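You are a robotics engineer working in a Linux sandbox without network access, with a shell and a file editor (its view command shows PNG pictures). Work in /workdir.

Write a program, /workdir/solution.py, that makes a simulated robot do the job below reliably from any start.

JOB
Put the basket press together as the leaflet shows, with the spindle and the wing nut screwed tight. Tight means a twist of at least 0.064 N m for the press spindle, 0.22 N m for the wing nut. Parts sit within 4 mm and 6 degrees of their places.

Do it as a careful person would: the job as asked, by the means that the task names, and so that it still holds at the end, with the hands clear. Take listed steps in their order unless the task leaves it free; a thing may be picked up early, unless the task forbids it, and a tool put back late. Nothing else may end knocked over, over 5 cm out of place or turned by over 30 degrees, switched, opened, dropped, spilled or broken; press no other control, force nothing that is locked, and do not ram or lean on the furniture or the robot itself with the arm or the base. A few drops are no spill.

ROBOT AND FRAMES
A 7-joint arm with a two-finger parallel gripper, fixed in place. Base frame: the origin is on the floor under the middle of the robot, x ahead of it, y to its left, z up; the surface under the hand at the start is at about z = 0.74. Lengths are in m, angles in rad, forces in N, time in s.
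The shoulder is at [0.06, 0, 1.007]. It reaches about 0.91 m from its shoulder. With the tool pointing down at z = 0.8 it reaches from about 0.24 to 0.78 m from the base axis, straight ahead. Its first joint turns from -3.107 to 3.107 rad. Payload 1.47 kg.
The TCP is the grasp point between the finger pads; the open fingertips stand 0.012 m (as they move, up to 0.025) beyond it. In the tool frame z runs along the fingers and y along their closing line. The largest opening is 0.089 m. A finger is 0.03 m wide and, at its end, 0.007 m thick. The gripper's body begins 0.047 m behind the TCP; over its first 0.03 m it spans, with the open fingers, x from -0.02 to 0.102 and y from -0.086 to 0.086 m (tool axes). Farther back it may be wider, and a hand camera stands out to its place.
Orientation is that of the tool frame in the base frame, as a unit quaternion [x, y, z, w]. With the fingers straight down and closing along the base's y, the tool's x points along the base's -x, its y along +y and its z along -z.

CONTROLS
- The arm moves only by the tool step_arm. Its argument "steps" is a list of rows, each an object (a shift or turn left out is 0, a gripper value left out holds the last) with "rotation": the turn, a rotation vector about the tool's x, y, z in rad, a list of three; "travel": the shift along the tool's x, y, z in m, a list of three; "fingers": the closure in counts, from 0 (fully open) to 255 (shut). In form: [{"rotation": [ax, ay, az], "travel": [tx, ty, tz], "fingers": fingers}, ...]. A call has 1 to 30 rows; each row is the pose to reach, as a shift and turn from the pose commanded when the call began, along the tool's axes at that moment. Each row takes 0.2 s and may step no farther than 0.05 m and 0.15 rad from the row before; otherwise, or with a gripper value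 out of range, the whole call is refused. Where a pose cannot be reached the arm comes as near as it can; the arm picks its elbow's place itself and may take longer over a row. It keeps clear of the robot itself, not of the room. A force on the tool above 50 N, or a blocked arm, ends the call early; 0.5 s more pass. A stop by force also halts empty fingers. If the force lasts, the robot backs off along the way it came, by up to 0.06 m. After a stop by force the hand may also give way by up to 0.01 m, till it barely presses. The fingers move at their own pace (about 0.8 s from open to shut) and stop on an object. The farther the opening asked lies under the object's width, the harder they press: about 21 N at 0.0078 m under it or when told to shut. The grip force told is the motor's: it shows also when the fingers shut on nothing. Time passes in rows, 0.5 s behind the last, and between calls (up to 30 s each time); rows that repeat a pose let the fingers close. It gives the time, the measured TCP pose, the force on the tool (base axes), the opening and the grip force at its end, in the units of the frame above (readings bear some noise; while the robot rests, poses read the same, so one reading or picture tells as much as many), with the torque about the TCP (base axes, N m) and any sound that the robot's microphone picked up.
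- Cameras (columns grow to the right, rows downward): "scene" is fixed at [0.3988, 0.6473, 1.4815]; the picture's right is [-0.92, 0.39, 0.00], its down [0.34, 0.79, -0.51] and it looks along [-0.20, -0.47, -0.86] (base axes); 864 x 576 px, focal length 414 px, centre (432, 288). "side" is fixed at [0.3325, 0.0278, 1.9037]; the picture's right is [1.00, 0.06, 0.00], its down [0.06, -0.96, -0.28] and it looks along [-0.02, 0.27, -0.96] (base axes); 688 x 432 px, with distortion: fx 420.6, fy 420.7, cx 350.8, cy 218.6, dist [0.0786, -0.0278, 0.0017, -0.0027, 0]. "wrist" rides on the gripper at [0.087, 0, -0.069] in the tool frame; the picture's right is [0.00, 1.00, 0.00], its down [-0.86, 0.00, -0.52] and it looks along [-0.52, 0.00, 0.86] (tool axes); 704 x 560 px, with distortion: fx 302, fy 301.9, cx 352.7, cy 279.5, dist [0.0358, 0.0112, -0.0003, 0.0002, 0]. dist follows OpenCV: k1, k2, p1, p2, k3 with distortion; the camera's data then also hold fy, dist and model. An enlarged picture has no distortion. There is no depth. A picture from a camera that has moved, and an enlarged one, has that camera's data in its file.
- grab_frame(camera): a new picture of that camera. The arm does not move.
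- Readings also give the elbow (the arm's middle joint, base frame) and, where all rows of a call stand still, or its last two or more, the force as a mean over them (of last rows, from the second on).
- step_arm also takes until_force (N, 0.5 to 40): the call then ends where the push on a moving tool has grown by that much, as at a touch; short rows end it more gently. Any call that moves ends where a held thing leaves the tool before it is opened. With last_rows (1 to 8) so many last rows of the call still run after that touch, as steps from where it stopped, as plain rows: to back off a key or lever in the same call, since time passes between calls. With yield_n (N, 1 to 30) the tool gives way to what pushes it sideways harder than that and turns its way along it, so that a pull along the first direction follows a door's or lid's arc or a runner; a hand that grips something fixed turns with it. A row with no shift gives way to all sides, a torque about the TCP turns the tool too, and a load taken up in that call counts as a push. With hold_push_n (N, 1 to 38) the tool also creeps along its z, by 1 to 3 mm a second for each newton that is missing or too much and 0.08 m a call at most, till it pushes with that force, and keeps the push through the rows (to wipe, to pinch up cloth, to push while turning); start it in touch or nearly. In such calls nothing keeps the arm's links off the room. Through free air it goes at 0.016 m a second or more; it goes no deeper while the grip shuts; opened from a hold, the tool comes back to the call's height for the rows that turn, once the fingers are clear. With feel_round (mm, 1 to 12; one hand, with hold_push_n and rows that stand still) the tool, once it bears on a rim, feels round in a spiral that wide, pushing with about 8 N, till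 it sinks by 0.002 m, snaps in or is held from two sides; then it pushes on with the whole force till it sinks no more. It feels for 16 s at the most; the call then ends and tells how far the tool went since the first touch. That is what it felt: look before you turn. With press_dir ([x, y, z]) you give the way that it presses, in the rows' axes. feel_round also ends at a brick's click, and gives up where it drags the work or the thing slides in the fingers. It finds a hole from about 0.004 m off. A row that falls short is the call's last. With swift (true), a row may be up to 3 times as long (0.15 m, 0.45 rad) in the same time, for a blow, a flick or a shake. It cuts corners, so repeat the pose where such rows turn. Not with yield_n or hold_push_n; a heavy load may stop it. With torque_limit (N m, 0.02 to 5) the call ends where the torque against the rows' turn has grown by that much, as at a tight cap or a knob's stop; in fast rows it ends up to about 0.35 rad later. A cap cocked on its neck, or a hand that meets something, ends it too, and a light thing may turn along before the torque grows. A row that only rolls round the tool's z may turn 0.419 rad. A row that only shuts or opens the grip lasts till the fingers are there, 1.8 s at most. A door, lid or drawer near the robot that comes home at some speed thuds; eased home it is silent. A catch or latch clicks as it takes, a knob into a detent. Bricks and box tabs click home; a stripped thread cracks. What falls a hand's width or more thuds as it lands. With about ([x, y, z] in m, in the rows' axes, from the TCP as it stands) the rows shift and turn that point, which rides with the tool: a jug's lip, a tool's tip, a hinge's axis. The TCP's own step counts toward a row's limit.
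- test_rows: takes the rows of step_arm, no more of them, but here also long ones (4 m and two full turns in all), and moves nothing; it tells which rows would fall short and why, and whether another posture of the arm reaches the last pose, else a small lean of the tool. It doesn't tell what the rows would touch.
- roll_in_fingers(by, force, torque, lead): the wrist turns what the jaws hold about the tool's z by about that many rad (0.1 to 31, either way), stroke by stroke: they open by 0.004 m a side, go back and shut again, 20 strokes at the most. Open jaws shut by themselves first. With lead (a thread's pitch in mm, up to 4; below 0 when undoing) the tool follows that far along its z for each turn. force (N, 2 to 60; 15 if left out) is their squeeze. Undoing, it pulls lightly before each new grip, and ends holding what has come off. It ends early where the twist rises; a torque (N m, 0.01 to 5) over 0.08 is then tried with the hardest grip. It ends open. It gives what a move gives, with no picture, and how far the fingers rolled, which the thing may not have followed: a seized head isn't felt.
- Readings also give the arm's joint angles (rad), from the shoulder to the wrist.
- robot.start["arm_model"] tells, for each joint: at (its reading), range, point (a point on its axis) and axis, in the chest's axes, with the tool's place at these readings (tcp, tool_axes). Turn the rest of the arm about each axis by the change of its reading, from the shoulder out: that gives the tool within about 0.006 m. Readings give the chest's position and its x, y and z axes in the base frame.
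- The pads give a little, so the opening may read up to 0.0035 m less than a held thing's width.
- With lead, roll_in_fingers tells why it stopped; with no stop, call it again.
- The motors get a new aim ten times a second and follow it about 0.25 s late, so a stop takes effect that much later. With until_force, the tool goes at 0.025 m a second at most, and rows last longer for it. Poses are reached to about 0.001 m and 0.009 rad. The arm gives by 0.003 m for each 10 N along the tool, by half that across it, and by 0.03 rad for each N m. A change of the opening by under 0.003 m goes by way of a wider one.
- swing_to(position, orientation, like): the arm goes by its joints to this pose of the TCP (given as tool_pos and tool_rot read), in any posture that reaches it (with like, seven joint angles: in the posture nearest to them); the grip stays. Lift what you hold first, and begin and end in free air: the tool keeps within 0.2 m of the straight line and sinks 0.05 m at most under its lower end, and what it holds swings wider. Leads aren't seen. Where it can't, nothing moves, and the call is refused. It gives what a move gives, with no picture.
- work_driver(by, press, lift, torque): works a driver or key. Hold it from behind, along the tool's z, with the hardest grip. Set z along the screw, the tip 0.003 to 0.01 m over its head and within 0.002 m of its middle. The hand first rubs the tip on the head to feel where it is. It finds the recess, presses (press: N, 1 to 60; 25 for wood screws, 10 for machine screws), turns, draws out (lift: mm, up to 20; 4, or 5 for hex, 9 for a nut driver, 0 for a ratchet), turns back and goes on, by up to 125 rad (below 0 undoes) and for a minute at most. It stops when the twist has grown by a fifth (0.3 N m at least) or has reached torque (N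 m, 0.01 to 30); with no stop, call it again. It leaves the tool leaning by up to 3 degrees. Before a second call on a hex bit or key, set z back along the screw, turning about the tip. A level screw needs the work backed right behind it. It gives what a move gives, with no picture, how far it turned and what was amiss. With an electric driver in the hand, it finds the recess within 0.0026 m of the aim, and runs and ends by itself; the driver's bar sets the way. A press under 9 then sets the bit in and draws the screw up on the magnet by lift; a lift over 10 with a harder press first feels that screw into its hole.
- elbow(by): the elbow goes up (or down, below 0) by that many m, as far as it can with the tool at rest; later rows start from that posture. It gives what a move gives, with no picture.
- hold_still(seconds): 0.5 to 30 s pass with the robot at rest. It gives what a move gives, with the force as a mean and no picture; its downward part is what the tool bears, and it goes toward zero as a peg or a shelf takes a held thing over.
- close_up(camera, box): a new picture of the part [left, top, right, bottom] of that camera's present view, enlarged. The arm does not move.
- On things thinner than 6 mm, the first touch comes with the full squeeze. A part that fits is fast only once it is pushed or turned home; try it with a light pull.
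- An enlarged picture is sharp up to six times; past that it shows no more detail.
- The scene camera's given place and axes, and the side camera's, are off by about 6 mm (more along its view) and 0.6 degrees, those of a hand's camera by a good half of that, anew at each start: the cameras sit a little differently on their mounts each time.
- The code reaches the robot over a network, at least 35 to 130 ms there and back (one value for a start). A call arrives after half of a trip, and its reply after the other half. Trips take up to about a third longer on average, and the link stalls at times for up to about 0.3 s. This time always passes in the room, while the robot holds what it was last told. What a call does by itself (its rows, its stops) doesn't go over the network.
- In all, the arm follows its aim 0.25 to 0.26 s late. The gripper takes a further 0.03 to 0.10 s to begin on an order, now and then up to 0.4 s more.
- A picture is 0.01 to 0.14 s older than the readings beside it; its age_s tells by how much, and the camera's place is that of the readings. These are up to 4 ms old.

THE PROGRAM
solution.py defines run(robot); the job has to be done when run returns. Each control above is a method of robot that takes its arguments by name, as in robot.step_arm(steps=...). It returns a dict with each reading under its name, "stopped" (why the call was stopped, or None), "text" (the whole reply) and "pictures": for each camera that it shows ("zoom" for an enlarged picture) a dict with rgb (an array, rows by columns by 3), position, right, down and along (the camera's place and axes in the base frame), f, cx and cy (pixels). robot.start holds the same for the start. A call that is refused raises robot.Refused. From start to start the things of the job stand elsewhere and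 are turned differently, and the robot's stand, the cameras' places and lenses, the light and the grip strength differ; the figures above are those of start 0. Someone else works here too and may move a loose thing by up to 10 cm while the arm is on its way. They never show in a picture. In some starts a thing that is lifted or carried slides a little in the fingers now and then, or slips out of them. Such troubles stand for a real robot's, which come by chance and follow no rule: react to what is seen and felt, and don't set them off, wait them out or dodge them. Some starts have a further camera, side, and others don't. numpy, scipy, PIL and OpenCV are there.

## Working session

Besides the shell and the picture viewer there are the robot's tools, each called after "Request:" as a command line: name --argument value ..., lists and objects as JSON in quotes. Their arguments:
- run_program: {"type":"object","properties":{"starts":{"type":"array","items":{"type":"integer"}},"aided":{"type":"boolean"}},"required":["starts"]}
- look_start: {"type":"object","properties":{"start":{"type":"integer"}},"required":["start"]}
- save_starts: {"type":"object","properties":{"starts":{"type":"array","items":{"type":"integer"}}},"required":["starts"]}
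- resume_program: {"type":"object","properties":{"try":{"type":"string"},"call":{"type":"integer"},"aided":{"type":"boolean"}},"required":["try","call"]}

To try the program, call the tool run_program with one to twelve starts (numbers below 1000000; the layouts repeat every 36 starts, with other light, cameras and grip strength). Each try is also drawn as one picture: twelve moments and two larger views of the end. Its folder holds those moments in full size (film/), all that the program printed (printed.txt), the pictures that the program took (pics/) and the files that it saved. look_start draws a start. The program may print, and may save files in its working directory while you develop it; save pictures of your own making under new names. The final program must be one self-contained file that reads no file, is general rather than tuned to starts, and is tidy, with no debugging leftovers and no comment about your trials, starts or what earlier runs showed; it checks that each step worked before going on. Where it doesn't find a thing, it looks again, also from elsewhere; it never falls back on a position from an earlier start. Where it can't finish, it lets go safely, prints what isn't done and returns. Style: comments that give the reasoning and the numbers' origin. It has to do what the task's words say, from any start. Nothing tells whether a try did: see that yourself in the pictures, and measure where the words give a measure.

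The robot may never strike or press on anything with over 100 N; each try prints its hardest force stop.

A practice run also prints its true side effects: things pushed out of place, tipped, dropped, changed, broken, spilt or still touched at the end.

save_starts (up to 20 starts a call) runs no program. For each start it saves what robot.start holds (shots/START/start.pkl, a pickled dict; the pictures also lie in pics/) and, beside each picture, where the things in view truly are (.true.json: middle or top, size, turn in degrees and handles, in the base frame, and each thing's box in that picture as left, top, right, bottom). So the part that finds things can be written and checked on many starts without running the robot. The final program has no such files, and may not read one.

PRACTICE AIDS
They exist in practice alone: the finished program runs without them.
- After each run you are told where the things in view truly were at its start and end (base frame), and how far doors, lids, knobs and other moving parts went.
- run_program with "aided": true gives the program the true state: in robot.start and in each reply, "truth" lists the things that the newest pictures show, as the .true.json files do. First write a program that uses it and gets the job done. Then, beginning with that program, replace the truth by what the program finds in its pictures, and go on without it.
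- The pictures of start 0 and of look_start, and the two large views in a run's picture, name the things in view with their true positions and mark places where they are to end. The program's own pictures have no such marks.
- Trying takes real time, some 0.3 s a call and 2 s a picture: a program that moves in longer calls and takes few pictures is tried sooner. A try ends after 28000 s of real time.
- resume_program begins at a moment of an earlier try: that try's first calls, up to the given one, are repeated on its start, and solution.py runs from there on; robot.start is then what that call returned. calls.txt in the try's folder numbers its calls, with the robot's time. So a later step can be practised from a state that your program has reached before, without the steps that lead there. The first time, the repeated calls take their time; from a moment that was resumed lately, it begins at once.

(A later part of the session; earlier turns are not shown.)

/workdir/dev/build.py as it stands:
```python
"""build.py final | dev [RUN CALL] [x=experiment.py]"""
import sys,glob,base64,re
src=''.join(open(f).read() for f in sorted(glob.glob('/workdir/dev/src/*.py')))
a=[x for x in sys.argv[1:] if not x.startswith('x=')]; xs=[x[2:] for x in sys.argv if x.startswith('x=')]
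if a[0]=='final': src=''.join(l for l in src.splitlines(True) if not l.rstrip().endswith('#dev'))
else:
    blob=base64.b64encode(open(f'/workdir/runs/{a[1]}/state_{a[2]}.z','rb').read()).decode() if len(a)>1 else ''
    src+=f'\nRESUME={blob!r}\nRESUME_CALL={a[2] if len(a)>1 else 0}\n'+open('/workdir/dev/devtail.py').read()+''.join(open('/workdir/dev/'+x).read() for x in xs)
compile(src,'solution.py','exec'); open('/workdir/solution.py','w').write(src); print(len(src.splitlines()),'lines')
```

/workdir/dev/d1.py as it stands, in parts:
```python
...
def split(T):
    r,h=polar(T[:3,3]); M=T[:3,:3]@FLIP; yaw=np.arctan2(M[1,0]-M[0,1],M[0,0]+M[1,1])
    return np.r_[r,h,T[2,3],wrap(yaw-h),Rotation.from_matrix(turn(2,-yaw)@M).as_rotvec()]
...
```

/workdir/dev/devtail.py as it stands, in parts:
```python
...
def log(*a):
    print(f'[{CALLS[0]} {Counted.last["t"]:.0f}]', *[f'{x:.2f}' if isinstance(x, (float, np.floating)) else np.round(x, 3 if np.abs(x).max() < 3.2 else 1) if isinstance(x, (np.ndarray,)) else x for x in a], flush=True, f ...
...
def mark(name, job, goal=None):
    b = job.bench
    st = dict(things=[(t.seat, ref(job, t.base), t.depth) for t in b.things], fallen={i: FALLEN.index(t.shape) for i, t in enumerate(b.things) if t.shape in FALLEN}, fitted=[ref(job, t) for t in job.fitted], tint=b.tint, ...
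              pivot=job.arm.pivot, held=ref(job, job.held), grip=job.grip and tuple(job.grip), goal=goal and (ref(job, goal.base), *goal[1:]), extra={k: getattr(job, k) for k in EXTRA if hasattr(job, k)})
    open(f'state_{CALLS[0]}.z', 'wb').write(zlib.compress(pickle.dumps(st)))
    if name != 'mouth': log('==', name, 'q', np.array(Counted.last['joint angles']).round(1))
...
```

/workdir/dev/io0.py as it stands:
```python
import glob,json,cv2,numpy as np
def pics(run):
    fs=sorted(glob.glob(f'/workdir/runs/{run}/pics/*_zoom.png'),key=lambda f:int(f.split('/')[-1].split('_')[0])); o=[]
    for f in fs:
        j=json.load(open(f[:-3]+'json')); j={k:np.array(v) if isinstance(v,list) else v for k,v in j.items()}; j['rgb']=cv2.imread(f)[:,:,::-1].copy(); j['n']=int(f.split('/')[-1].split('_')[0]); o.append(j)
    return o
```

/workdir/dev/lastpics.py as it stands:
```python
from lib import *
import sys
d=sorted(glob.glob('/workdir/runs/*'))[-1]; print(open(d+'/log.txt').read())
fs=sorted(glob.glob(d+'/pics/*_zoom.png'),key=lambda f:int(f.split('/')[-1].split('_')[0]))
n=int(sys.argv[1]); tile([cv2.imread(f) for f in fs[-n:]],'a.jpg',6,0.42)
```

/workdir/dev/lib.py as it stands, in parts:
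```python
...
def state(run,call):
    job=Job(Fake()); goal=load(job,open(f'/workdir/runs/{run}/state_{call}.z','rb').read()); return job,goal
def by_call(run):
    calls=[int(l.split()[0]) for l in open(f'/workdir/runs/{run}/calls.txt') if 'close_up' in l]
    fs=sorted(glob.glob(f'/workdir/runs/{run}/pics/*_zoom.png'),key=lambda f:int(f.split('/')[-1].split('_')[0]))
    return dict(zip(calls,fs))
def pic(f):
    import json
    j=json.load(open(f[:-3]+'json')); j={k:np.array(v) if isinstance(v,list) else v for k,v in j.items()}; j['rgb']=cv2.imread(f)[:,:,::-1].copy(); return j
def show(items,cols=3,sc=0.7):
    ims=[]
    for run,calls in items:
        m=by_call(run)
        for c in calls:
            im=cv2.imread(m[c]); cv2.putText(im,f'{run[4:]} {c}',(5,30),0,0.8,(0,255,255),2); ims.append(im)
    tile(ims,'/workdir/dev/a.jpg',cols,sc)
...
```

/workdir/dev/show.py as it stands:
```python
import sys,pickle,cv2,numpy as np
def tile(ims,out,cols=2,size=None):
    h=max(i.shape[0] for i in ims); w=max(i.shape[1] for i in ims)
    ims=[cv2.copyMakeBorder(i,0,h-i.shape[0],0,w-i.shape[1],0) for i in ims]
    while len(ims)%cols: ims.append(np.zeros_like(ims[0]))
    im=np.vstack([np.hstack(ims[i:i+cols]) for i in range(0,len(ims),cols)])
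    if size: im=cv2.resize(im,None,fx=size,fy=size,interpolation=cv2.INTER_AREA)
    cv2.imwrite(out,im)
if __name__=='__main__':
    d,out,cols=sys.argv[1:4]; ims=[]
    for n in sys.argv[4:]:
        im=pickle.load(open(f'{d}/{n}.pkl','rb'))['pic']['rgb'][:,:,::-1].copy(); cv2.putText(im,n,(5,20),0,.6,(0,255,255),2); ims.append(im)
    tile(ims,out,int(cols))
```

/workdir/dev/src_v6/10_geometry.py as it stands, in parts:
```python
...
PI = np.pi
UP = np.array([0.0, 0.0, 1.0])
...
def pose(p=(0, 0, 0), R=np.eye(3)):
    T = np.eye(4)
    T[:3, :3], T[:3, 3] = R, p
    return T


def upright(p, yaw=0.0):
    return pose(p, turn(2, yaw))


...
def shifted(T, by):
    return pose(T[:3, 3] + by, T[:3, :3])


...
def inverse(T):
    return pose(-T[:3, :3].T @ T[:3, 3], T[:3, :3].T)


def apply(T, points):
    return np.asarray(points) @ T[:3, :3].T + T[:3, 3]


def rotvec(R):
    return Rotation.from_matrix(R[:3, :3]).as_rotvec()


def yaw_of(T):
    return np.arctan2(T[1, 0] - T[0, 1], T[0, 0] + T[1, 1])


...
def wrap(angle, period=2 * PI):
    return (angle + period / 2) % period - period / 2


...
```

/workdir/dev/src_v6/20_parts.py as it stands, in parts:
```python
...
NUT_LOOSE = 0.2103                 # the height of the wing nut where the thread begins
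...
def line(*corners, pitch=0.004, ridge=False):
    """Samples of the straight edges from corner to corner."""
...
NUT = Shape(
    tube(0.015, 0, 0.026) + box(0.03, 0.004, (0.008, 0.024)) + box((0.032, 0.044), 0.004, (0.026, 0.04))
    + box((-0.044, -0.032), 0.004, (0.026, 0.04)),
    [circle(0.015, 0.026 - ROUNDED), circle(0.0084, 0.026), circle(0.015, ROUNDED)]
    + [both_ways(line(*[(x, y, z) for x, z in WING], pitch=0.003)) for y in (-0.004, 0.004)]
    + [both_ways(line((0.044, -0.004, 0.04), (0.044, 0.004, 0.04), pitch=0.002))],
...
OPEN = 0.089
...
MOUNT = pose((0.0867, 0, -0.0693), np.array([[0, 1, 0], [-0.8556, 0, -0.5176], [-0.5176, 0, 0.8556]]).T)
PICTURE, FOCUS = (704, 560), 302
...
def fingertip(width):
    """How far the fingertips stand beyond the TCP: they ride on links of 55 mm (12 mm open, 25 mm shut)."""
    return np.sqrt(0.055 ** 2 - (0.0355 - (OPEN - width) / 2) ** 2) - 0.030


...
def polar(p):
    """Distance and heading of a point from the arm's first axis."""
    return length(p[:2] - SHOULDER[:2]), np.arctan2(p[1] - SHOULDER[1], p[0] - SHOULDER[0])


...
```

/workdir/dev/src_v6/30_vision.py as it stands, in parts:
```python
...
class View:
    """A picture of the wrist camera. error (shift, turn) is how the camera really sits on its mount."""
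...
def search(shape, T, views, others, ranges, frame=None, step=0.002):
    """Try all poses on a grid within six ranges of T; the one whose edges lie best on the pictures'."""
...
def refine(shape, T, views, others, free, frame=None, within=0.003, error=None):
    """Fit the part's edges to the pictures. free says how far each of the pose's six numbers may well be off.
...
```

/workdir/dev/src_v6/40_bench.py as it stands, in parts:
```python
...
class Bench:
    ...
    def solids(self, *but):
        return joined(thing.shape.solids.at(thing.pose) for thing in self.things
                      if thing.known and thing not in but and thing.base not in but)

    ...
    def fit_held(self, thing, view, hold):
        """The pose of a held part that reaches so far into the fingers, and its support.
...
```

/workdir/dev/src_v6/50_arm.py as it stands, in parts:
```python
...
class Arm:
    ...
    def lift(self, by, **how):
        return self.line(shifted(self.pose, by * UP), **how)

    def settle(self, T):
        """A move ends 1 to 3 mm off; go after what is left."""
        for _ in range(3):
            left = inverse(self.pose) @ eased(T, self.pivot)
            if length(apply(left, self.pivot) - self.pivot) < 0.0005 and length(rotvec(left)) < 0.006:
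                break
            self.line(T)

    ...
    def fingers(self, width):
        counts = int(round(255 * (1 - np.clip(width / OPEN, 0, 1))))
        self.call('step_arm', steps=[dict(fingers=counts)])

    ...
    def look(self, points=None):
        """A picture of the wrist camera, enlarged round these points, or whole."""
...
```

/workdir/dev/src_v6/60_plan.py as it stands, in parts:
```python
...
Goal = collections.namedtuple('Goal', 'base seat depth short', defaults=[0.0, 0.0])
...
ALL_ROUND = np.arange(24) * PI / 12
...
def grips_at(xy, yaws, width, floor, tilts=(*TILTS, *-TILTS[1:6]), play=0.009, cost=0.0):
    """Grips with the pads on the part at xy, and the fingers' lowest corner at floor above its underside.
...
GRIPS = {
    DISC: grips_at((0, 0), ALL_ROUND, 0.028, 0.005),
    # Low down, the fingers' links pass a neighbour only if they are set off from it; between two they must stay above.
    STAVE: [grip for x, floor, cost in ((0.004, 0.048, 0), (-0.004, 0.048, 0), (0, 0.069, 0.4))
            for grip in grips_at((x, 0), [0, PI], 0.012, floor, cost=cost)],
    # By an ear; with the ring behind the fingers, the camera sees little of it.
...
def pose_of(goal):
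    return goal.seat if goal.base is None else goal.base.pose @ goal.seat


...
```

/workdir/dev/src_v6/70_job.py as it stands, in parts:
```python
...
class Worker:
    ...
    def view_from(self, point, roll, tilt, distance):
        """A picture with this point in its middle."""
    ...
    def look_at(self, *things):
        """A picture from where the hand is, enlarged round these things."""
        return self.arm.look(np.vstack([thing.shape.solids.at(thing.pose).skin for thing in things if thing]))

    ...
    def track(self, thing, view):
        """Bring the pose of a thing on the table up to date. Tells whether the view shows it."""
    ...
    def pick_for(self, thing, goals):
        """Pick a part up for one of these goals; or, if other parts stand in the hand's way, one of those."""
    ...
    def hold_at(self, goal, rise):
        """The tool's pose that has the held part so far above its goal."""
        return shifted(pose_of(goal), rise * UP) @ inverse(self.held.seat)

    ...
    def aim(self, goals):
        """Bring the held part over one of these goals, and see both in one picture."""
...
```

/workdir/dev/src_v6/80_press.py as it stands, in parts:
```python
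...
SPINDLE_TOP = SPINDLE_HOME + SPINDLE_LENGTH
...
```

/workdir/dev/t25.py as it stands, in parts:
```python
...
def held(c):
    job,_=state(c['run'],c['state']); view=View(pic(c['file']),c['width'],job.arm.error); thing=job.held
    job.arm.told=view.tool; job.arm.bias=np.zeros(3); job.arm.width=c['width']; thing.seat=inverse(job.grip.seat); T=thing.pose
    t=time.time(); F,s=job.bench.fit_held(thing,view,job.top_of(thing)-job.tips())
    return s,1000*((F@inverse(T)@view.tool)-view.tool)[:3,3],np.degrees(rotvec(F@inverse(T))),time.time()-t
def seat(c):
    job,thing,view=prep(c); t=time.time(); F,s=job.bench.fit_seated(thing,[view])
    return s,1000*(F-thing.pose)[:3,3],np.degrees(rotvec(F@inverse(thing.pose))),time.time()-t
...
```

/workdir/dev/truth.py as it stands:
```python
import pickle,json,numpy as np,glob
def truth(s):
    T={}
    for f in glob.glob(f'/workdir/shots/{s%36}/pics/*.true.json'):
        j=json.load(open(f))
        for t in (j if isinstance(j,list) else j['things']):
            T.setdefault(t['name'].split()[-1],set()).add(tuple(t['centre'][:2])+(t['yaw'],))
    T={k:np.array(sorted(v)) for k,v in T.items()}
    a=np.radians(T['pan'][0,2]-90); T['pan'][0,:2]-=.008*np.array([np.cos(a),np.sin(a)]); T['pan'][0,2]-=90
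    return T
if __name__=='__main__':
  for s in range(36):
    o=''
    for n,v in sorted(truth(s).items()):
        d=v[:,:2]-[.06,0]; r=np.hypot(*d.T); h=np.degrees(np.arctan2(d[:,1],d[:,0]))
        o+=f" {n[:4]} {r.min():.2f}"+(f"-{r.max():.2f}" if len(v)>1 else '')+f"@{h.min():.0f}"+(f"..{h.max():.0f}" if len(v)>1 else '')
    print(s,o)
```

View /workdir/dev/a.jpg

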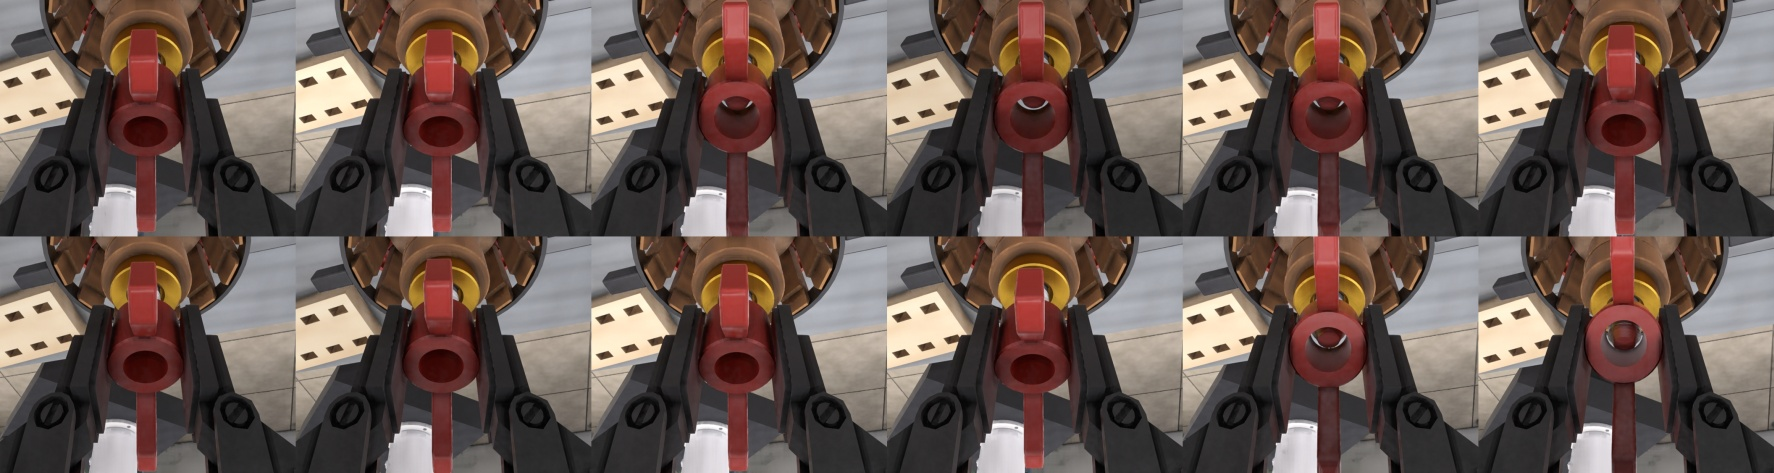

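```bash
cd /workdir; cat > dev/x6.py <<'E'

def experiment(job, goal):
    arm = job.arm
    GRIPS[NUT] = grips_at((0, 0), [0, PI], 0.030, 0.013)
    goals = [Goal(job.bench.pan, upright(NUT_LOOSE * UP, yaw), SPINDLE_TOP - NUT_LOOSE) for yaw in ALL_ROUND]
    job.pick_for(job.bench.nut, goals)
    goal = job.aim(goals)
    mark('mouth', job, goal)
    ex, ey = arm.pose[:3, 0].copy(), arm.pose[:3, 1].copy()
    for dx, dy in ((0, 0), (1, 0), (2, 0), (-1, 0), (-2, 0), (-3, 0), (0, 0), (3, 0), (0, 0), (-4, 0), (0, 0), (4, 0)):
        off = (dx * ex + dy * ey) / 1000
        mouth = shifted(job.hold_at(goal, 0.019), off)
        arm.line(mouth); arm.settle(mouth)
        stopped = arm.line(shifted(job.hold_at(goal, 0.005), off), pace=0.004, until_force=5)
        R = arm.pose[:3, :3]
        view = job.look_at(job.held)
        T, s = job.bench.fit_held(job.held, view, 0.02)
        d = inverse(view.tool) @ T @ inverse(job.held.seat)
        log((dx, dy), bool(stopped), 1000 * R.T @ (job.held.pose - pose_of(goal))[:3, 3], 'F', R.T @ arm.reply['wrist_force'], 'fit', s, 1000 * R.T @ (T - pose_of(goal))[:3, 3], np.degrees(rotvec(d)))
        arm.lift(0.015, pace=0.008)
E
python3 dev/build.py dev 026_start138 401 x=x6.py
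```

```text
1956 lines
```

Request:
resume_program --try "026_start138" --call 401

```text
start 138: the program ran to its end; ended at 820 s after 82 calls; force stops 0; side effects: bp nut is still touched; picture: runs/030_start138/film.png
truly, at the start (base frame, m): press pan middle [0.555, 0.217, 0.773], turned -43.0 degrees; oak stave middle [0.131, 0.36, 0.801], turned -38.0 degrees; oak stave middle [0.168, 0.331, 0.801], turned -38.0 degrees; oak stave middle [0.204, 0.303, 0.801], turned -38.0 degrees; oak stave middle [0.24, 0.274, 0.801], turned -38.0 degrees; oak stave middle [0.276, 0.246, 0.801], turned -38.0 degrees; oak stave middle [0.312, 0.217, 0.801], turned -38.0 degrees; oak stave middle [0.171, 0.41, 0.801], turned -38.0 degrees; oak stave middle [0.207, 0.382, 0.801], turned -38.0 degrees; oak stave middle [0.243, 0.353, 0.801], turned -38.0 degrees; oak stave middle [0.28, 0.325, 0.801], turned -38.0 degrees; oak stave middle [0.316, 0.296, 0.801], turned -38.0 degrees; oak stave middle [0.352, 0.268, 0.801], turned -38.0 degrees; press hoop middle [0.506, 0.46, 0.747], turned -143.0 degrees; drain disc middle [0.91, -0.01, 0.752], turned -27.0 degrees; press follower middle [0.765, 0.164, 0.777], turned 133.0 degrees
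truly, at the end (base frame, m): press pan middle [0.555, 0.217, 0.773], turned -43.0 degrees; oak stave middle [0.543, 0.282, 0.84], turned -164.0 degrees; oak stave middle [0.605, 0.18, 0.84], turned -134.0 degrees; oak stave middle [0.574, 0.283, 0.84], turned 166.0 degrees; oak stave middle [0.603, 0.268, 0.84], turned 137.0 degrees; oak stave middle [0.62, 0.24, 0.84], turned 106.0 degrees; oak stave middle [0.62, 0.208, 0.84], turned 77.0 degrees; oak stave middle [0.501, 0.205, 0.84], turned -73.0 degrees; oak stave middle [0.518, 0.178, 0.84], turned 137.0 degrees; oak stave middle [0.5, 0.237, 0.84], turned -103.0 degrees; oak stave middle [0.515, 0.265, 0.84], turned -133.0 degrees; oak stave middle [0.578, 0.164, 0.84], turned 17.0 degrees; oak stave middle [0.546, 0.163, 0.84], turned -13.0 degrees; press hoop middle [0.561, 0.223, 0.886], turned 137.0 degrees; drain disc middle [0.56, 0.223, 0.797], turned 3.0 degrees; press follower middle [0.56, 0.223, 0.846], turned -166.0 degrees
```

```bash
cd /workdir/dev; python3 lastpics.py 12
```

```text
[401 746] take wing nut [ 0.549 -0.001  0.74 ] pick [ 0.489 -0.003  0.778  0.86   0.     0.    -0.   ] place [ 0.547  0.417  0.988 -0.128  0.     0.    -0.   ] pan
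[404 750] track wing nut 0.87 [-1.273  1.046] -0.01
[409 757] gripped 30.00 [ 0.329  0.27  -0.406] [-0.1, 0.2, -0.8] 19.50
[410 758] way 0.79 0.89 0.97 1.04 1.04
[412 761] in hand wing nut 0.84 [-0.72   0.295  0.597] [-0.001  0.543  0.109] 30.00
[412 761] track pan 0.62 [0.278 0.131] 0.00
[418 766] (0, 0) False [ 0.9  0.2 -8.4] F [ 0.43  -0.08  -1.902] fit 0.83 [ 0.1  0.3 -8.6] [ 0.034 -2.725 -0.116]
[425 772] (1, 0) False [-0.1  0.6 -6.3] F [-0.505 -0.36   2.004] fit 0.82 [-1.   0.7 -6.5] [ 0.057 -2.744 -0.123]
[429 775] (2, 0) False [ 1.2  0.  -4.7] F [-1.08  -0.539  1.607] fit 0.81 [-2.7  0.1 -4.3] [ 0.  -9.8 -0.2]
[434 779] (-1, 0) False [ 0.8 -0.1 -5.6] F [ 1.212 -0.156  2.393] fit 0.81 [-3.1  0.2 -5.1] [-0.1 -9.8 -0.2]
[441 785] (-2, 0) False [-1.7 -0.3 -3.9] F [1.462 1.067 1.592] fit 0.86 [-1.6 -0.3 -3.8] [-0.014 -0.282  0.003]
[448 790] (-3, 0) False [-3.5 -0.  -4.8] F [ 1.525 -0.904  0.994] fit 0.75 [-0.1  0.1 -6.1] [0.1 7.7 0.1]
[455 796] (0, 0) False [ 0.6 -0.6 -5. ] F [-0.556  2.552  2.296] fit 0.81 [-1.6 -0.5 -5.1] [-0.  -6.4  0. ]
[460 801] (3, 0) False [ 2.   0.4 -3.5] F [-1.825 -1.9    0.921] fit 0.68 [-7.3  0.4 -0.7] [ -0.1 -16.7  -0. ]
[464 804] (0, 0) False [ 0.4 -0.5 -6.2] F [2.285 1.429 0.992] fit 0.81 [-4.6 -0.2 -5.1] [ -0.2 -10.8   0.1]
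[471 810] (-4, 0) False [-4.4 -0.5 -5.1] F [1.724 1.242 1.692] fit 0.71 [ 2.7 -0.4 -8.6] [ 0.1 13.   0.4]
[478 815] (0, 0) False [-0.4  0.4 -5.7] F [ 0.941 -0.644  1.4  ] fit 0.85 [-0.7  0.5 -5.8] [ 0.003 -1.377  0.826]
[482 819] (4, 0) True [  4.7  -0.1 -11.2] F [-0.153 -0.155  1.501] fit 0.61 [-1.8 -0.1 -4.5] [  0.  -12.2   1.7]
```

View /workdir/dev/a.jpg

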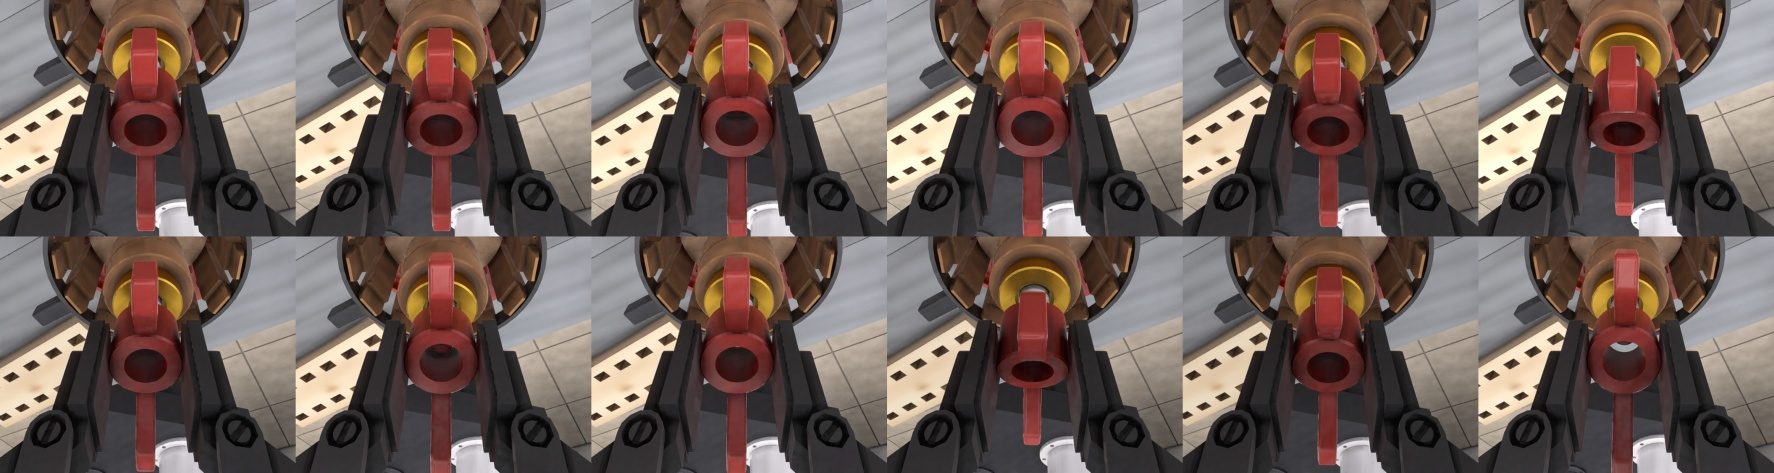

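```bash
cd /workdir/dev; cat > t37.py <<'E'
from lib import *
for run,st in (('029_start138',('026_start138',416)),('030_start138',('030_start138',412))):
    job,goal=state(*st); b=job.bench; nut=b.nut
    fs=sorted(glob.glob(f'/workdir/runs/{run}/pics/*_zoom.png'),key=lambda f:int(f.split('/')[-1].split('_')[0]))[-12:]
    print(run,'tip',fingertip(0.03),'seat',nut.seat[:3,3])
    for f in fs:
        v=View(pic(f),0.030,job.arm.error); T=v.tool@nut.seat; others=b.solids(nut)
        jaws=v.tool@pose(0.02*UP)
        T1=search(NUT,T,[v],others,[0.004,0,0.004,0,0.8,0],jaws,0.0015)
        T1,s=refine(NUT,T1,[v],others,[0.004,0.001,0.004,0.01,0.1,0.01],jaws,0.002)
        d=inverse(v.tool)@T1@inverse(nut.seat); th=rotvec(d)[1]
        A=np.eye(2)-d[np.ix_([0,2],[0,2])]
        c=np.linalg.solve(A,d[[0,2],3])
        print(f'{s:.2f} {np.degrees(th):6.1f} centre',(1000*c).round(1),'mouth',(1000*v.tool[:3,:3].T@(T1-pose_of(goal))[:3,3]).round(1))
E
python3 t37.py
```

```text
029_start138 tip 0.02467174773134658 seat [-0.001  0.     0.029]
0.88   -2.2 centre [-6.6 16. ] mouth [-0.4  0.3 -4.8]
0.88   -2.1 centre [-7.  16.2] mouth [-1.7  0.4 -4.9]
0.79  -22.5 centre [-0.4 22.3] mouth [-1.3  0.2 -6. ]
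0.78  -22.4 centre [-0.4 22.4] mouth [-1.3 -0.5 -7. ]
0.79  -22.1 centre [-0.3 22.4] mouth [-1.6 -0.1 -5.9]
0.87   -4.8 centre [ 1.7 22.9] mouth [-1.3  0.2 -4.6]
0.87   -4.6 centre [ 1.9 21.4] mouth [-1.5  0.6 -8.8]
0.85   -6.9 centre [ 1.8 21.9] mouth [-0.4 -1.  -9.3]
0.85   -4.1 centre [ 3.5 18.4] mouth [-1.   0.4 -4.2]
0.88   -1.9 centre [-5.3  7.7] mouth [-2.1  0.3 -8.1]
0.77  -25.3 centre [-3.3 20.7] mouth [-1.4 -0.1 -5.6]
0.81  -31.4 centre [-2.3 22.4] mouth [ 2.1  0.  -6.6]
030_start138 tip 0.02467174773134658 seat [-0.001  0.     0.038]
0.84   -3.3 centre [-2.6 20.4] mouth [ 0.1  0.3 -8.3]
0.84   -3.2 centre [-1.7 20.5] mouth [-1.   0.7 -6.3]
0.81   -9.0 centre [ 0.2 21.1] mouth [-1.4  0.1 -5.1]
0.80   -9.0 centre [ 0.4 21.3] mouth [-1.7 -0.  -6. ]
0.86   -0.3 centre [-25.5  29.2] mouth [-1.7 -0.3 -3.8]
0.78    7.4 centre [-3.  20.7] mouth [-1.2  0.1 -5.2]
0.81   -6.1 centre [ 1.6 21.8] mouth [-1.  -0.5 -5.4]
0.76  -13.6 centre [-0.5 21.4] mouth [-1.8  0.4 -4. ]
0.80   -9.1 centre [ 0.9 22.3] mouth [-1.9 -0.4 -6.7]
0.81   11.7 centre [-2.8 20.9] mouth [-0.9 -0.3 -5.9]
0.85   -1.4 centre [ 5.2 25.3] mouth [-0.6  0.5 -5.9]
0.75  -19.2 centre [ 1.6 24.3] mouth [  0.5  -0.1 -12.8]
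```

```bash
cd /workdir/dev; grep -n -A8 "step stave 12" ../runs/026_start119/log.txt | cut -c1-200; grep "cand" ../runs/026_start119/log.txt; python3 - <<'E'
from lib import *
m=by_call('026_start119'); cs=[c for c in m if c>238]; print(cs)
show([('026_start119',cs[-6:])],3,0.9)
E
```

```text
123:[235 437] == step stave 12 q [-1.9 -0.1  2.5  2.   0.1  1.1  1.2]
124-[235 437] take stave [0.089 0.51  0.746] pick [0.51  1.514 0.84  0.945 0.    0.    0.   ] place [ 0.485  0.625  0.879  1.303  0.     0.    -0.   ] pan
125-[238 445] track rack 0.86 [ 0.345 -0.416] -0.00
126-[241 451] gripped 12.20 [-0.224 -0.31   0.196] [0.4, 0.3, 0.4] 27.70
127-[242 452] way 0.88 0.91 0.91 0.91 0.91 0.98 1.02 1.02
128-[243 456] !! step_arm ['stopped in row 13: the held thing left the tool; the commanded pose is now the measured one']
129-[243 456] MISHAP stave 12 stopped in row 13: the held thing left the tool 0.00 [0.348 0.403 0.926] [2.0, -2.0, 2.3]
130-[243 456] == mishap q [-1.4 -0.2  2.3  2.   0.2  1.  -1.3]
131-[250 463] cand 0.11 0.56 0.35 [0.356 0.829] 1.37
[250 463] cand 0.11 0.56 0.35 [0.356 0.829] 1.37
[252 466] cand 0.01 0.56 0.42 [0.3   0.487] -1.74
[254 471] cand 0.01 0.56 0.45 [0.294 0.487] -1.59
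[256 475] cand 0.01 0.57 0.48 [0.294 0.486] -1.58
[245, 248, 250, 252, 254, 256]
```

View /workdir/dev/a.jpg

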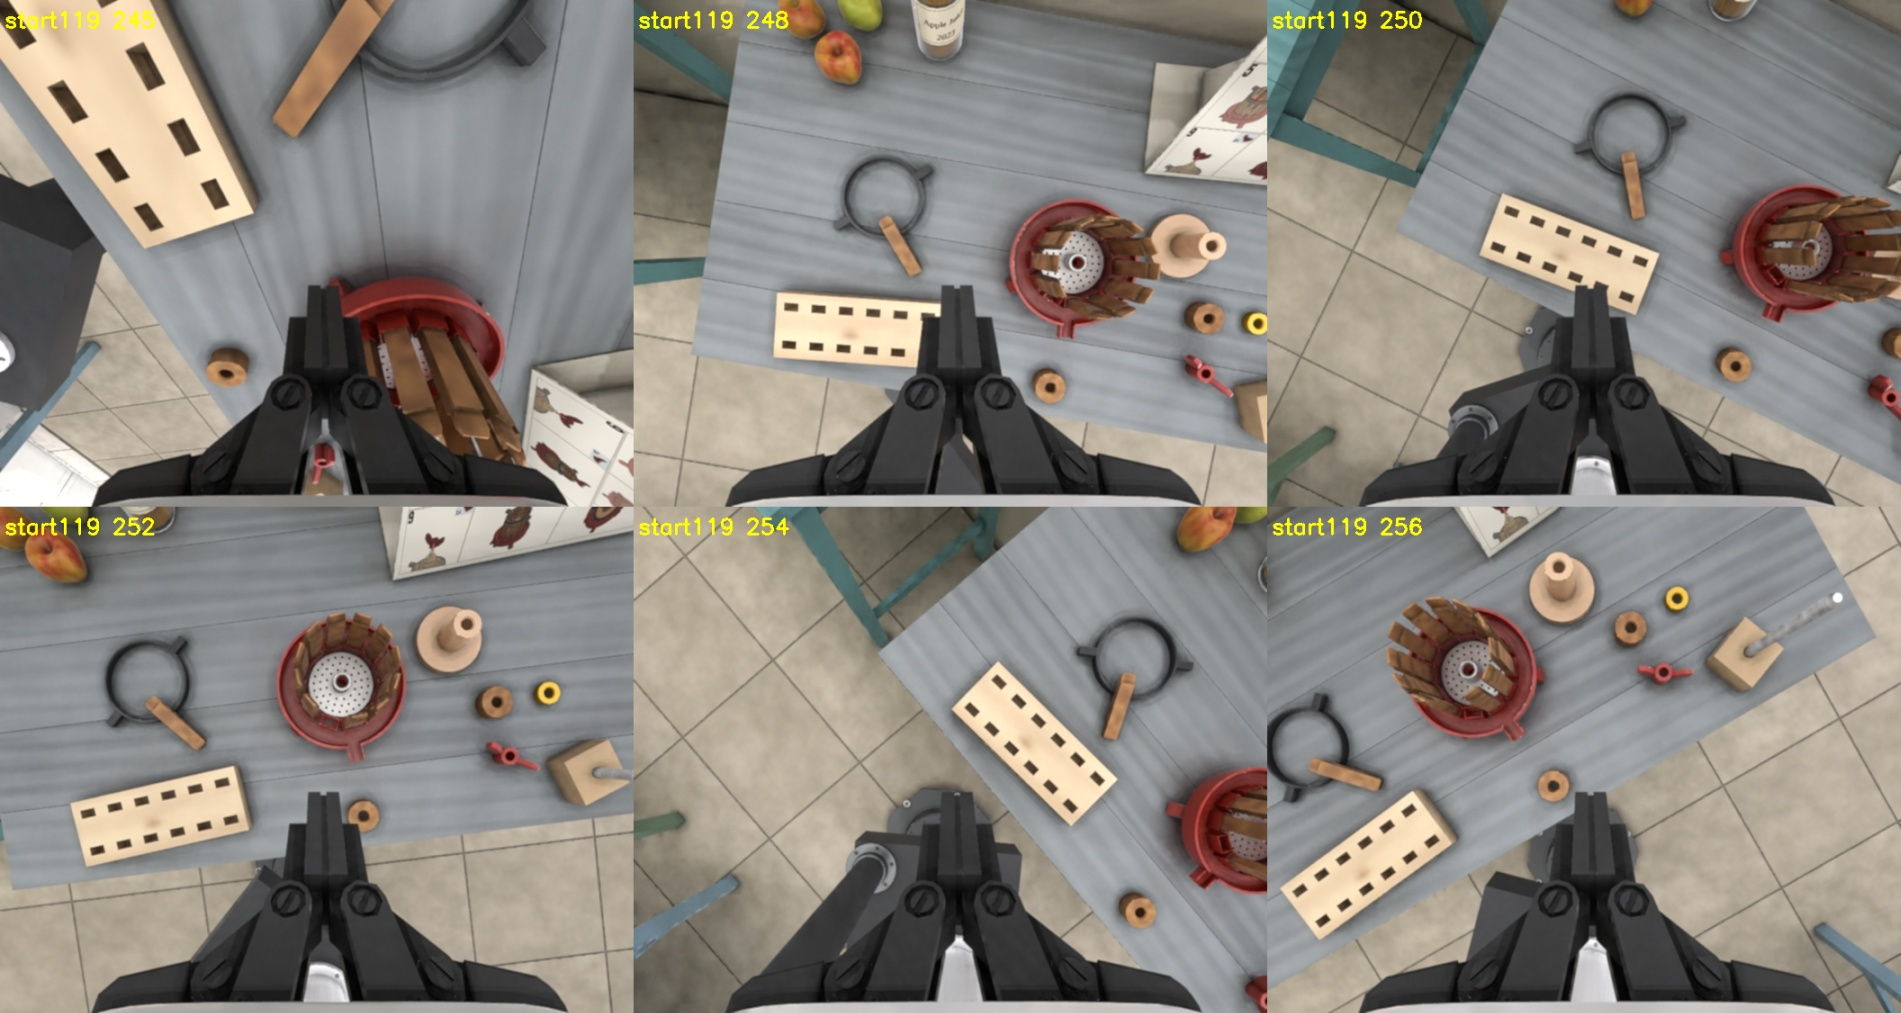

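```bash
cd /workdir/runs; for d in 017_* 018_* 020_* 021_* 022_* 023_* 024_* 025_* 026_*; do [ -f $d/log.txt ] && awk -v d=$d '/MISHAP.*(left the tool|left the fingers)/{printf "%s %s\n", d, $0; f=1; next} f&&/found/{print "      ->", $0; f=0} f&&/== step/{f=0}' $d/log.txt; done | sed 's/stopped in //; s/: the held thing left the tool//' | cut -c1-150; ls -d 017_* 018_* 020_* 021_* 022_* 023_* 024_* 025_* 026_* | wc -l
```

```text
017_start20 [27 53] MISHAP drain disc row 8; the commanded pose is now the measured one 15.90 [0.685 0.105 0.877] [1.1, 2.2, 0.3]
017_start20 [41 71] MISHAP drain disc row 7; the commanded pose is now the measured one 16.10 [0.709 0.094 0.878] [0.9, 1.6, 0.4]
017_start24 [296 508] MISHAP follower row 9; the commanded pose is now the measured one 29.60 [0.586 0.358 1.006] [-0.8, 1.3, -0.2]
018_start28 [314 528] MISHAP the follower row 7 29.30 [ 0.554 -0.481  1.015] [0.2, 2.0, 1.4]
      -> [319 531] found follower [ 0.568 -0.554  0.74 ]
018_start29 [368 699] MISHAP the lower block row 7 39.40 [ 0.509 -0.039  1.013] [0.4, 4.3, 1.6]
      -> [373 703] found block [ 0.51  -0.126  0.74 ]
018_start35 [66 111] MISHAP stave 2 row 21 0.00 [ 0.522 -0.121  1.   ] [-0.5, -0.2, -1.3]
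      -> [73 117] found stave [ 0.48  -0.073  0.74 ]
018_start35 [314 523] MISHAP the hoop row 4 1.30 [ 0.523 -0.319  0.927] [-0.1, 0.0, -0.1]
018_start9 [28 51] MISHAP the drain disc row 8 15.80 [0.775 0.136 0.878] [1.3, 1.7, 0.5]
      -> [33 55] found drain disc [0.926 0.039 0.74 ]
020_start41 [296 515] MISHAP the follower row 8 29.70 [0.731 0.134 1.012] [0.0, 2.6, 0.8]
      -> [301 518] found follower [0.793 0.064 0.74 ]
020_start41 [408 780] MISHAP the washer row 7 25.20 [0.555 0.043 1.012] [-0.5, 4.3, 1.3]
      -> [413 784] found washer [0.557 0.026 0.74 ]
020_start44 [351 679] MISHAP the lower block row 13 40.00 [ 0.597 -0.185  1.026] [1.8, 3.9, 1.2]
021_start39 [393 776] MISHAP the upper block row 12 40.40 [0.683 0.192 0.908] [0.0, 1.6, 1.4]
      -> [398 780] found block [0.709 0.117 0.74 ]
021_start61 [364 726] MISHAP the upper block row 19 40.50 [0.483 0.357 0.974] [-0.4, 0.1, 2.0]
      -> [369 731] found block [0.56  0.314 0.74 ]
021_start62 [140 246] MISHAP stave 6 row 11 0.20 [0.49  0.135 0.994] [1.0, -3.9, -0.4]
      -> [151 258] found stave [0.447 0.203 0.74 ]
021_start62 [408 767] MISHAP the washer row 9 25.30 [ 0.599 -0.004  0.956] [-0.3, 1.2, 1.7]
      -> [413 770] found washer [ 0.616 -0.001  0.74 ]
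024_start3 [625 1170] MISHAP the upper block row 19 40.30 [ 0.439 -0.001  1.141] [0.3, -1.0, 0.5]
      -> [630 1172] found block [0.49  0.117 0.74 ] 0.00 0.02
024_start31 [366 642] MISHAP the spindle row 15 4.30 [0.692 0.206 0.998] [-1.4, 1.8, 1.4]
      -> [371 646] found spindle [0.748 0.187 0.74 ] 1.41 0.02
025_start31 [385 672] MISHAP the spindle row 8 4.00 [0.434 0.169 0.833] [0.1, -0.5, -0.2]
      -> [390 676] found spindle [0.456 0.116 0.74 ] 2.82 0.02
025_start8 [413 683] MISHAP the spindle row 17 4.80 [ 0.554 -0.094  1.095] [1.4, 1.8, -0.5]
      -> [418 687] found spindle [ 0.712 -0.206  0.74 ] 0.67 0.02
025_start8 [447 734] MISHAP the spindle row 18 5.00 [ 0.555 -0.08   1.096] [0.4, 2.7, 0.7]
      -> [456 744] found spindle [ 0.37 -0.17  0.74] 2.16 0.02
026_start115 [138 246] MISHAP stave 6 row 13 0.10 [0.54  0.259 0.99 ] [0.3, -0.9, 0.2]
      -> [145 251] found stave [0.476 0.31  0.74 ] -1.90 0.01
026_start115 [265 460] MISHAP stave 12 row 8 9.80 [0.442 0.297 0.871] [2.0, 1.2, 0.5]
      -> [272 465] found stave [0.515 0.337 0.74 ] -1.67 0.01
026_start119 [243 456] MISHAP stave 12 row 13 0.00 [0.348 0.403 0.926] [2.0, -2.0, 2.3]
026_start121 [371 718] MISHAP the upper block row 8 39.80 [ 0.465 -0.616  0.833] [1.0, 0.2, -0.8]
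      -> [376 722] found block [ 0.416 -0.731  0.74 ] 0.00 0.02
026_start122 [400 766] MISHAP the wing nut row 7 18.00 [0.41  0.149 0.913] [0.6, -0.2, -0.3]
      -> [405 771] found wing nut [0.384 0.124 0.74 ] 1.99 0.04
78
```

```bash
cd /workdir/runs; for d in 025_start12 025_start19 025_start31 023_start23 023_start5 024_start3; do echo == $d; grep -E "DROP spindle|found spindle|take spindle|rolled -|rolled [0-9]" $d/log.txt | cut -c1-175; grep -A7 "take wing nut" $d/log.txt | grep -E "lowered|pushed|measure" | head -3| cut -c1-150; done; grep -A8 "MISHAP the lower block" 020_start44/log.txt | cut -c1-160
```

```text
== 025_start12
[340 581] take spindle [ 0.764 -0.112  0.744] pick [ 0.711 -0.158  0.911 -0.048 -0.    -0.14  -0.   ] place [ 0.538  0.52   0.947  0.008 -0.    -0.14  -0.   ] pan
[351 603] DROP spindle [0.675 0.395 0.74 ] 2.53
[359 612] found spindle [0.585 0.456 0.74 ] 2.57 0.02
[359 612] take spindle [0.585 0.456 0.74 ] pick [ 0.696  0.715  0.767 -1.289  0.     0.    -0.   ] place [ 0.571  0.922  0.767 -0.922  0.     0.    -0.   ] None
[378 639] take spindle [0.408 0.456 0.74 ] pick [ 0.579  0.908  0.771  2.241  0.    -0.65   0.   ] place [ 0.708 -0.126  0.85   1.753  0.     0.921 -0.   ] stand
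[400 676] take spindle [ 0.764 -0.11   0.744] pick [ 0.711 -0.155  0.911 -0.093  0.    -0.14   0.   ] place [ 0.538  0.52   0.947  0.008  0.    -0.14  -0.   ] pan
[426 780] rolled -8.00 0]] fingers rolled: 18.5 strokes: 7 None
[438 829] rolled -3.30 0]] fingers rolled: 6.545 strokes: 5 stopped: the twist at the wrist rose to the torque asked for the twist at the wrist rose to the torque asked for
[519 943] lowered True 0.46 [-0.011  0.244] [0.0, -0.8, -2.7]
== 025_start19
[325 550] take spindle [ 0.395 -0.062  0.744] pick [ 0.341 -0.184  0.909 -0.031  0.     0.    -0.   ] place [ 0.579  0.372  0.945 -0.076  0.     0.    -0.   ] pan
[336 571] DROP spindle [0.645 0.335 0.74 ] 2.50
[344 580] found spindle [0.551 0.407 0.74 ] 2.49 0.02
[344 580] take spindle [0.551 0.407 0.74 ] pick [0.638 0.692 0.767 1.796 0.    0.    0.   ] place [ 0.674  0.712  0.767 -0.188  0.     0.    -0.   ] None
[363 609] take spindle [0.57  0.445 0.74 ] pick [ 0.669  0.72   0.771 -0.218 -0.    -0.65  -0.   ] place [ 0.364 -0.187  0.85  -0.03  -0.     0.921  0.   ] stand
[379 636] take spindle [ 0.393 -0.065  0.744] pick [ 0.34  -0.191  0.909 -0.016  0.     0.     0.   ] place [ 0.579  0.372  0.945 -0.076  0.     0.    -0.   ] pan
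[409 740] rolled -9.30 0]] fingers rolled: 18.326 strokes: 7 None
[421 788] rolled -3.20 0]] fingers rolled: 6.423 strokes: 5 stopped: the twist at the wrist rose to the torque asked for the twist at the wrist rose to the torque asked for
[496 899] lowered False -4.10 [-0.256 -0.074] [0.4, 0.0, -1.9]
== 025_start31
[350 618] take spindle [ 0.731 -0.119  0.744] pick [ 0.682 -0.175  0.909 -0.084  0.     0.    -0.   ] place [0.634 0.538 0.945 0.121 0.    0.    0.   ] pan
[361 638] DROP spindle [0.435 0.245 0.74 ] -0.55
[369 650] found spindle [0.473 0.088 0.74 ] 2.56 0.02
[369 650] take spindle [0.473 0.088 0.74 ] pick [ 0.422  0.211  0.767 -0.793  0.     0.    -0.   ] place [ 0.613  0.913  0.767  1.182  0.     0.    -0.   ] None
[375 659] take spindle [0.467 0.095 0.74 ] pick [ 0.418  0.228  0.767 -0.766  0.     0.    -0.   ] place [ 0.613  0.913  0.767  1.182  0.     0.    -0.   ] None
[390 676] found spindle [0.456 0.116 0.74 ] 2.82 0.02
[390 676] take spindle [0.456 0.116 0.74 ] pick [ 0.413  0.285  0.767 -0.611  0.     0.     0.   ] place [ 0.613  0.913  0.767  1.182  0.     0.    -0.   ] None
[406 703] take spindle [0.437 0.487 0.74 ] pick [ 0.619  0.925  0.771 -1.981  0.    -0.65   0.   ] place [ 0.678 -0.143  0.85   1.717 -0.     0.921 -0.   ] stand
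[425 739] take spindle [ 0.732 -0.118  0.744] pick [ 0.682 -0.174  0.909 -0.098  0.     0.     0.   ] place [ 0.634  0.538  0.945  0.121  0.     0.    -0.   ] pan
[452 846] rolled -9.00 0]] fingers rolled: 19.024 strokes: 7 None
[464 887] rolled -3.40 0]] fingers rolled: 5.428 strokes: 4 stopped: the twist at the wrist rose to the torque asked for the twist at the wrist rose to the torque asked for
[541 1006] lowered True -0.27 [-0.303  0.461] [-1.6, -0.8, 0.0]
== 023_start23
[395 652] take spindle [ 0.448 -0.351  0.744] pick [ 0.524 -0.735  0.909 -0.017  0.     0.    -0.   ] place [ 0.444  0.11   0.945 -0.076  0.     0.    -0.   ] pan
[406 673] DROP spindle [0.645 0.245 0.74 ] -1.53
[414 682] found spindle [0.609 0.097 0.74 ] 1.75 0.02
[414 682] take spindle [0.609 0.097 0.74 ] pick [ 0.56   0.264  0.77  -1.659 -0.    -0.768 -0.   ] place [ 0.601 -0.292  0.77   1.339 -0.    -0.768 -0.   ] None
[423 701] found spindle [0.601 0.141 0.74 ] 1.69 0.02
[426 703] take spindle [0.601 0.141 0.74 ] pick [ 0.566  0.325  0.767  1.361  0.     0.    -0.   ] place [ 0.66   0.276  0.767 -0.8    0.     0.     0.   ] None
[431 715] found spindle [0.603 0.139 0.74 ] 1.67 0.02
[434 718] take spindle [0.603 0.139 0.74 ] pick [ 0.568  0.321  0.767  1.348  0.     0.    -0.   ] place [ 0.66   0.276  0.767 -0.8    0.     0.     0.   ] None
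[453 748] take spindle [0.654 0.204 0.74 ] pick [ 0.622  0.344  0.77  -0.873 -0.    -0.78  -0.   ] place [ 0.54  -0.765  0.852 -0.775  0.     0.791 -0.   ] stand
[472 778] take spindle [ 0.449 -0.352  0.744] pick [ 0.524 -0.736  0.909 -0.017  0.     0.     0.   ] place [ 0.444  0.11   0.945 -0.076  0.     0.    -0.   ] pan
[510 894] rolled -8.50 0]] fingers rolled: 18.326 strokes: 7 None
[522 943] rolled -2.90 0]] fingers rolled: 6.702 strokes: 5 stopped: the twist at the wrist rose to the torque asked for the twist at the wrist rose to the torque asked for
[594 1045] lowered True 0.57 [-0.225 -0.522] [-0.6, -0.6, -0.4]
== 023_start5
[412 716] take spindle [ 0.7   -0.114  0.744] pick [ 0.65  -0.176  0.909 -0.114  0.     0.    -0.   ] place [ 0.538  0.523  0.945 -0.12   0.     0.     0.   ] pan
[424 740] DROP spindle [0.48  0.515 0.74 ] -2.95
[432 750] found spindle [0.379 0.554 0.74 ] 0.21 0.02
[432 750] take spindle [0.379 0.554 0.74 ] pick [ 0.632  1.061  0.769 -0.85  -0.    -0.9   -0.   ] place [ 0.652 -0.144  0.853  1.424 -0.     0.671  0.   ] stand
[456 787] take spindle [ 0.699 -0.115  0.744] pick [ 0.649 -0.178  0.909 -0.077  0.     0.     0.   ] place [ 0.538  0.523  0.945 -0.12   0.     0.     0.   ] pan
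[481 890] rolled -8.10 0]] fingers rolled: 18.326 strokes: 7 None
[493 940] rolled -2.10 0]] fingers rolled: 6.702 strokes: 5 stopped: the twist at the wrist rose to the torque asked for the twist at the wrist rose to the torque asked for
[559 1044] lowered True 11.75 [-0.023  0.487] [-1.1, 0.8, 0.3]
[560 1046] pushed None 1.85 [-0.88   0.167] [-2.7, -1.4, 5.6]
== 024_start3
[490 869] take spindle [ 0.646 -0.082  0.744] pick [ 0.591 -0.14   0.909 -0.11   0.     0.    -0.   ] place [ 0.631  0.603  0.945 -0.122  0.     0.     0.   ] pan
[500 890] DROP spindle [0.345 0.62  0.74 ] -1.53
[512 906] found spindle [0.251 0.515 0.74 ] 1.63 0.02
[512 906] take spindle [0.251 0.515 0.74 ] pick [ 0.54   1.209  0.77   0.416  0.    -0.78   0.   ] place [ 0.6   -0.105  0.852  1.169  0.     0.791 -0.   ] stand
[531 937] take spindle [ 0.648 -0.082  0.744] pick [ 0.593 -0.139  0.909  0.127  0.     0.    -0.   ] place [ 0.631  0.603  0.945 -0.122  0.     0.    -0.   ] pan
[559 1041] rolled -8.60 0]] fingers rolled: 18.5 strokes: 7 None
[571 1090] rolled -3.10 0]] fingers rolled: 6.423 strokes: 5 stopped: the twist at the wrist rose to the torque asked for the twist at the wrist rose to the torque asked for
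[683 1254] lowered True 0.46 [-0.176  0.056] [-0.1, 0.5, -1.6]
[351 679] MISHAP the lower block stopped in row 13: the held thing left the tool 40.00 [ 0.597 -0.185  1.026] [1.8, 3.9, 1.2]
[351 679] == mishap q [-0.2  0.3 -0.2  1.5  0.1  1.3  0. ]
```

```bash
cd /workdir; grep -n -E "DROP|found spindle|== step the spindle|track spindle|== mishap" runs/025_start19/log.txt | tail -12; cat > dev/x7.py <<'E'

def experiment(job, goal):
    arm, sp = job.arm, job.bench.spindle
    arm.fingers(OPEN)
    job.view_from(sp.pose[:3, 3], 0.0, 0.5, 0.25); job.track(sp, arm.look())
    for x in (0.088, -0.088):
        p = apply(sp.pose, (x, 0, 0.008))
        roll = wrap(yaw_of(sp.pose) + PI / 2 - polar(p)[1], PI)
        job.view_from(p, roll, 0.3, 0.16)
        local = apply(inverse(arm.pose @ MOUNT), p); u = local[:2] / local[2] * FOCUS + np.array(PICTURE) / 2
        arm.robot.close_up(camera='wrist', box=[int(u[0] - 60), int(u[1] - 48), int(u[0] + 60), int(u[1] + 48)])
        log(x, roll, u)
E
python3 dev/build.py dev 025_start19 344 x=x7.py
```

```text
69:[136 233] DROP stave [0.48 0.29 0.74] 1.05
71:[139 237] == mishap q [ 0.6  0.9  0.4  0.8 -0.4  2.  -1.8]
183:[325 550] == step the spindle q [ 0.1  0.4  0.3  1.6 -0.1  1.1 -0.1]
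188:[336 571] DROP spindle [0.645 0.335 0.74 ] 2.50
190:[339 576] == mishap q [ 0.6  0.7  0.6  1.4 -1.2  1.6  0.5]
192:[344 580] found spindle [0.551 0.407 0.74 ] 2.49 0.02
193:[344 580] == step the spindle q [-0.2  0.4  1.   1.4 -0.4  1.   0.2]
195:[347 588] track spindle 0.49 [-1.172  0.902] 0.01
200:[363 609] track spindle 0.59 [0.3 5.4] -0.02
201:[363 609] == step the spindle q [ 0.3  1.   0.6  1.2 -0.6  1.1  0.5]
203:[366 612] track spindle 0.74 [ 1.4 -4.9] 0.03
210:[379 636] == step the spindle q [-0.6  0.5  0.5  1.5 -0.1  2.1  0.2]
1948 lines
```

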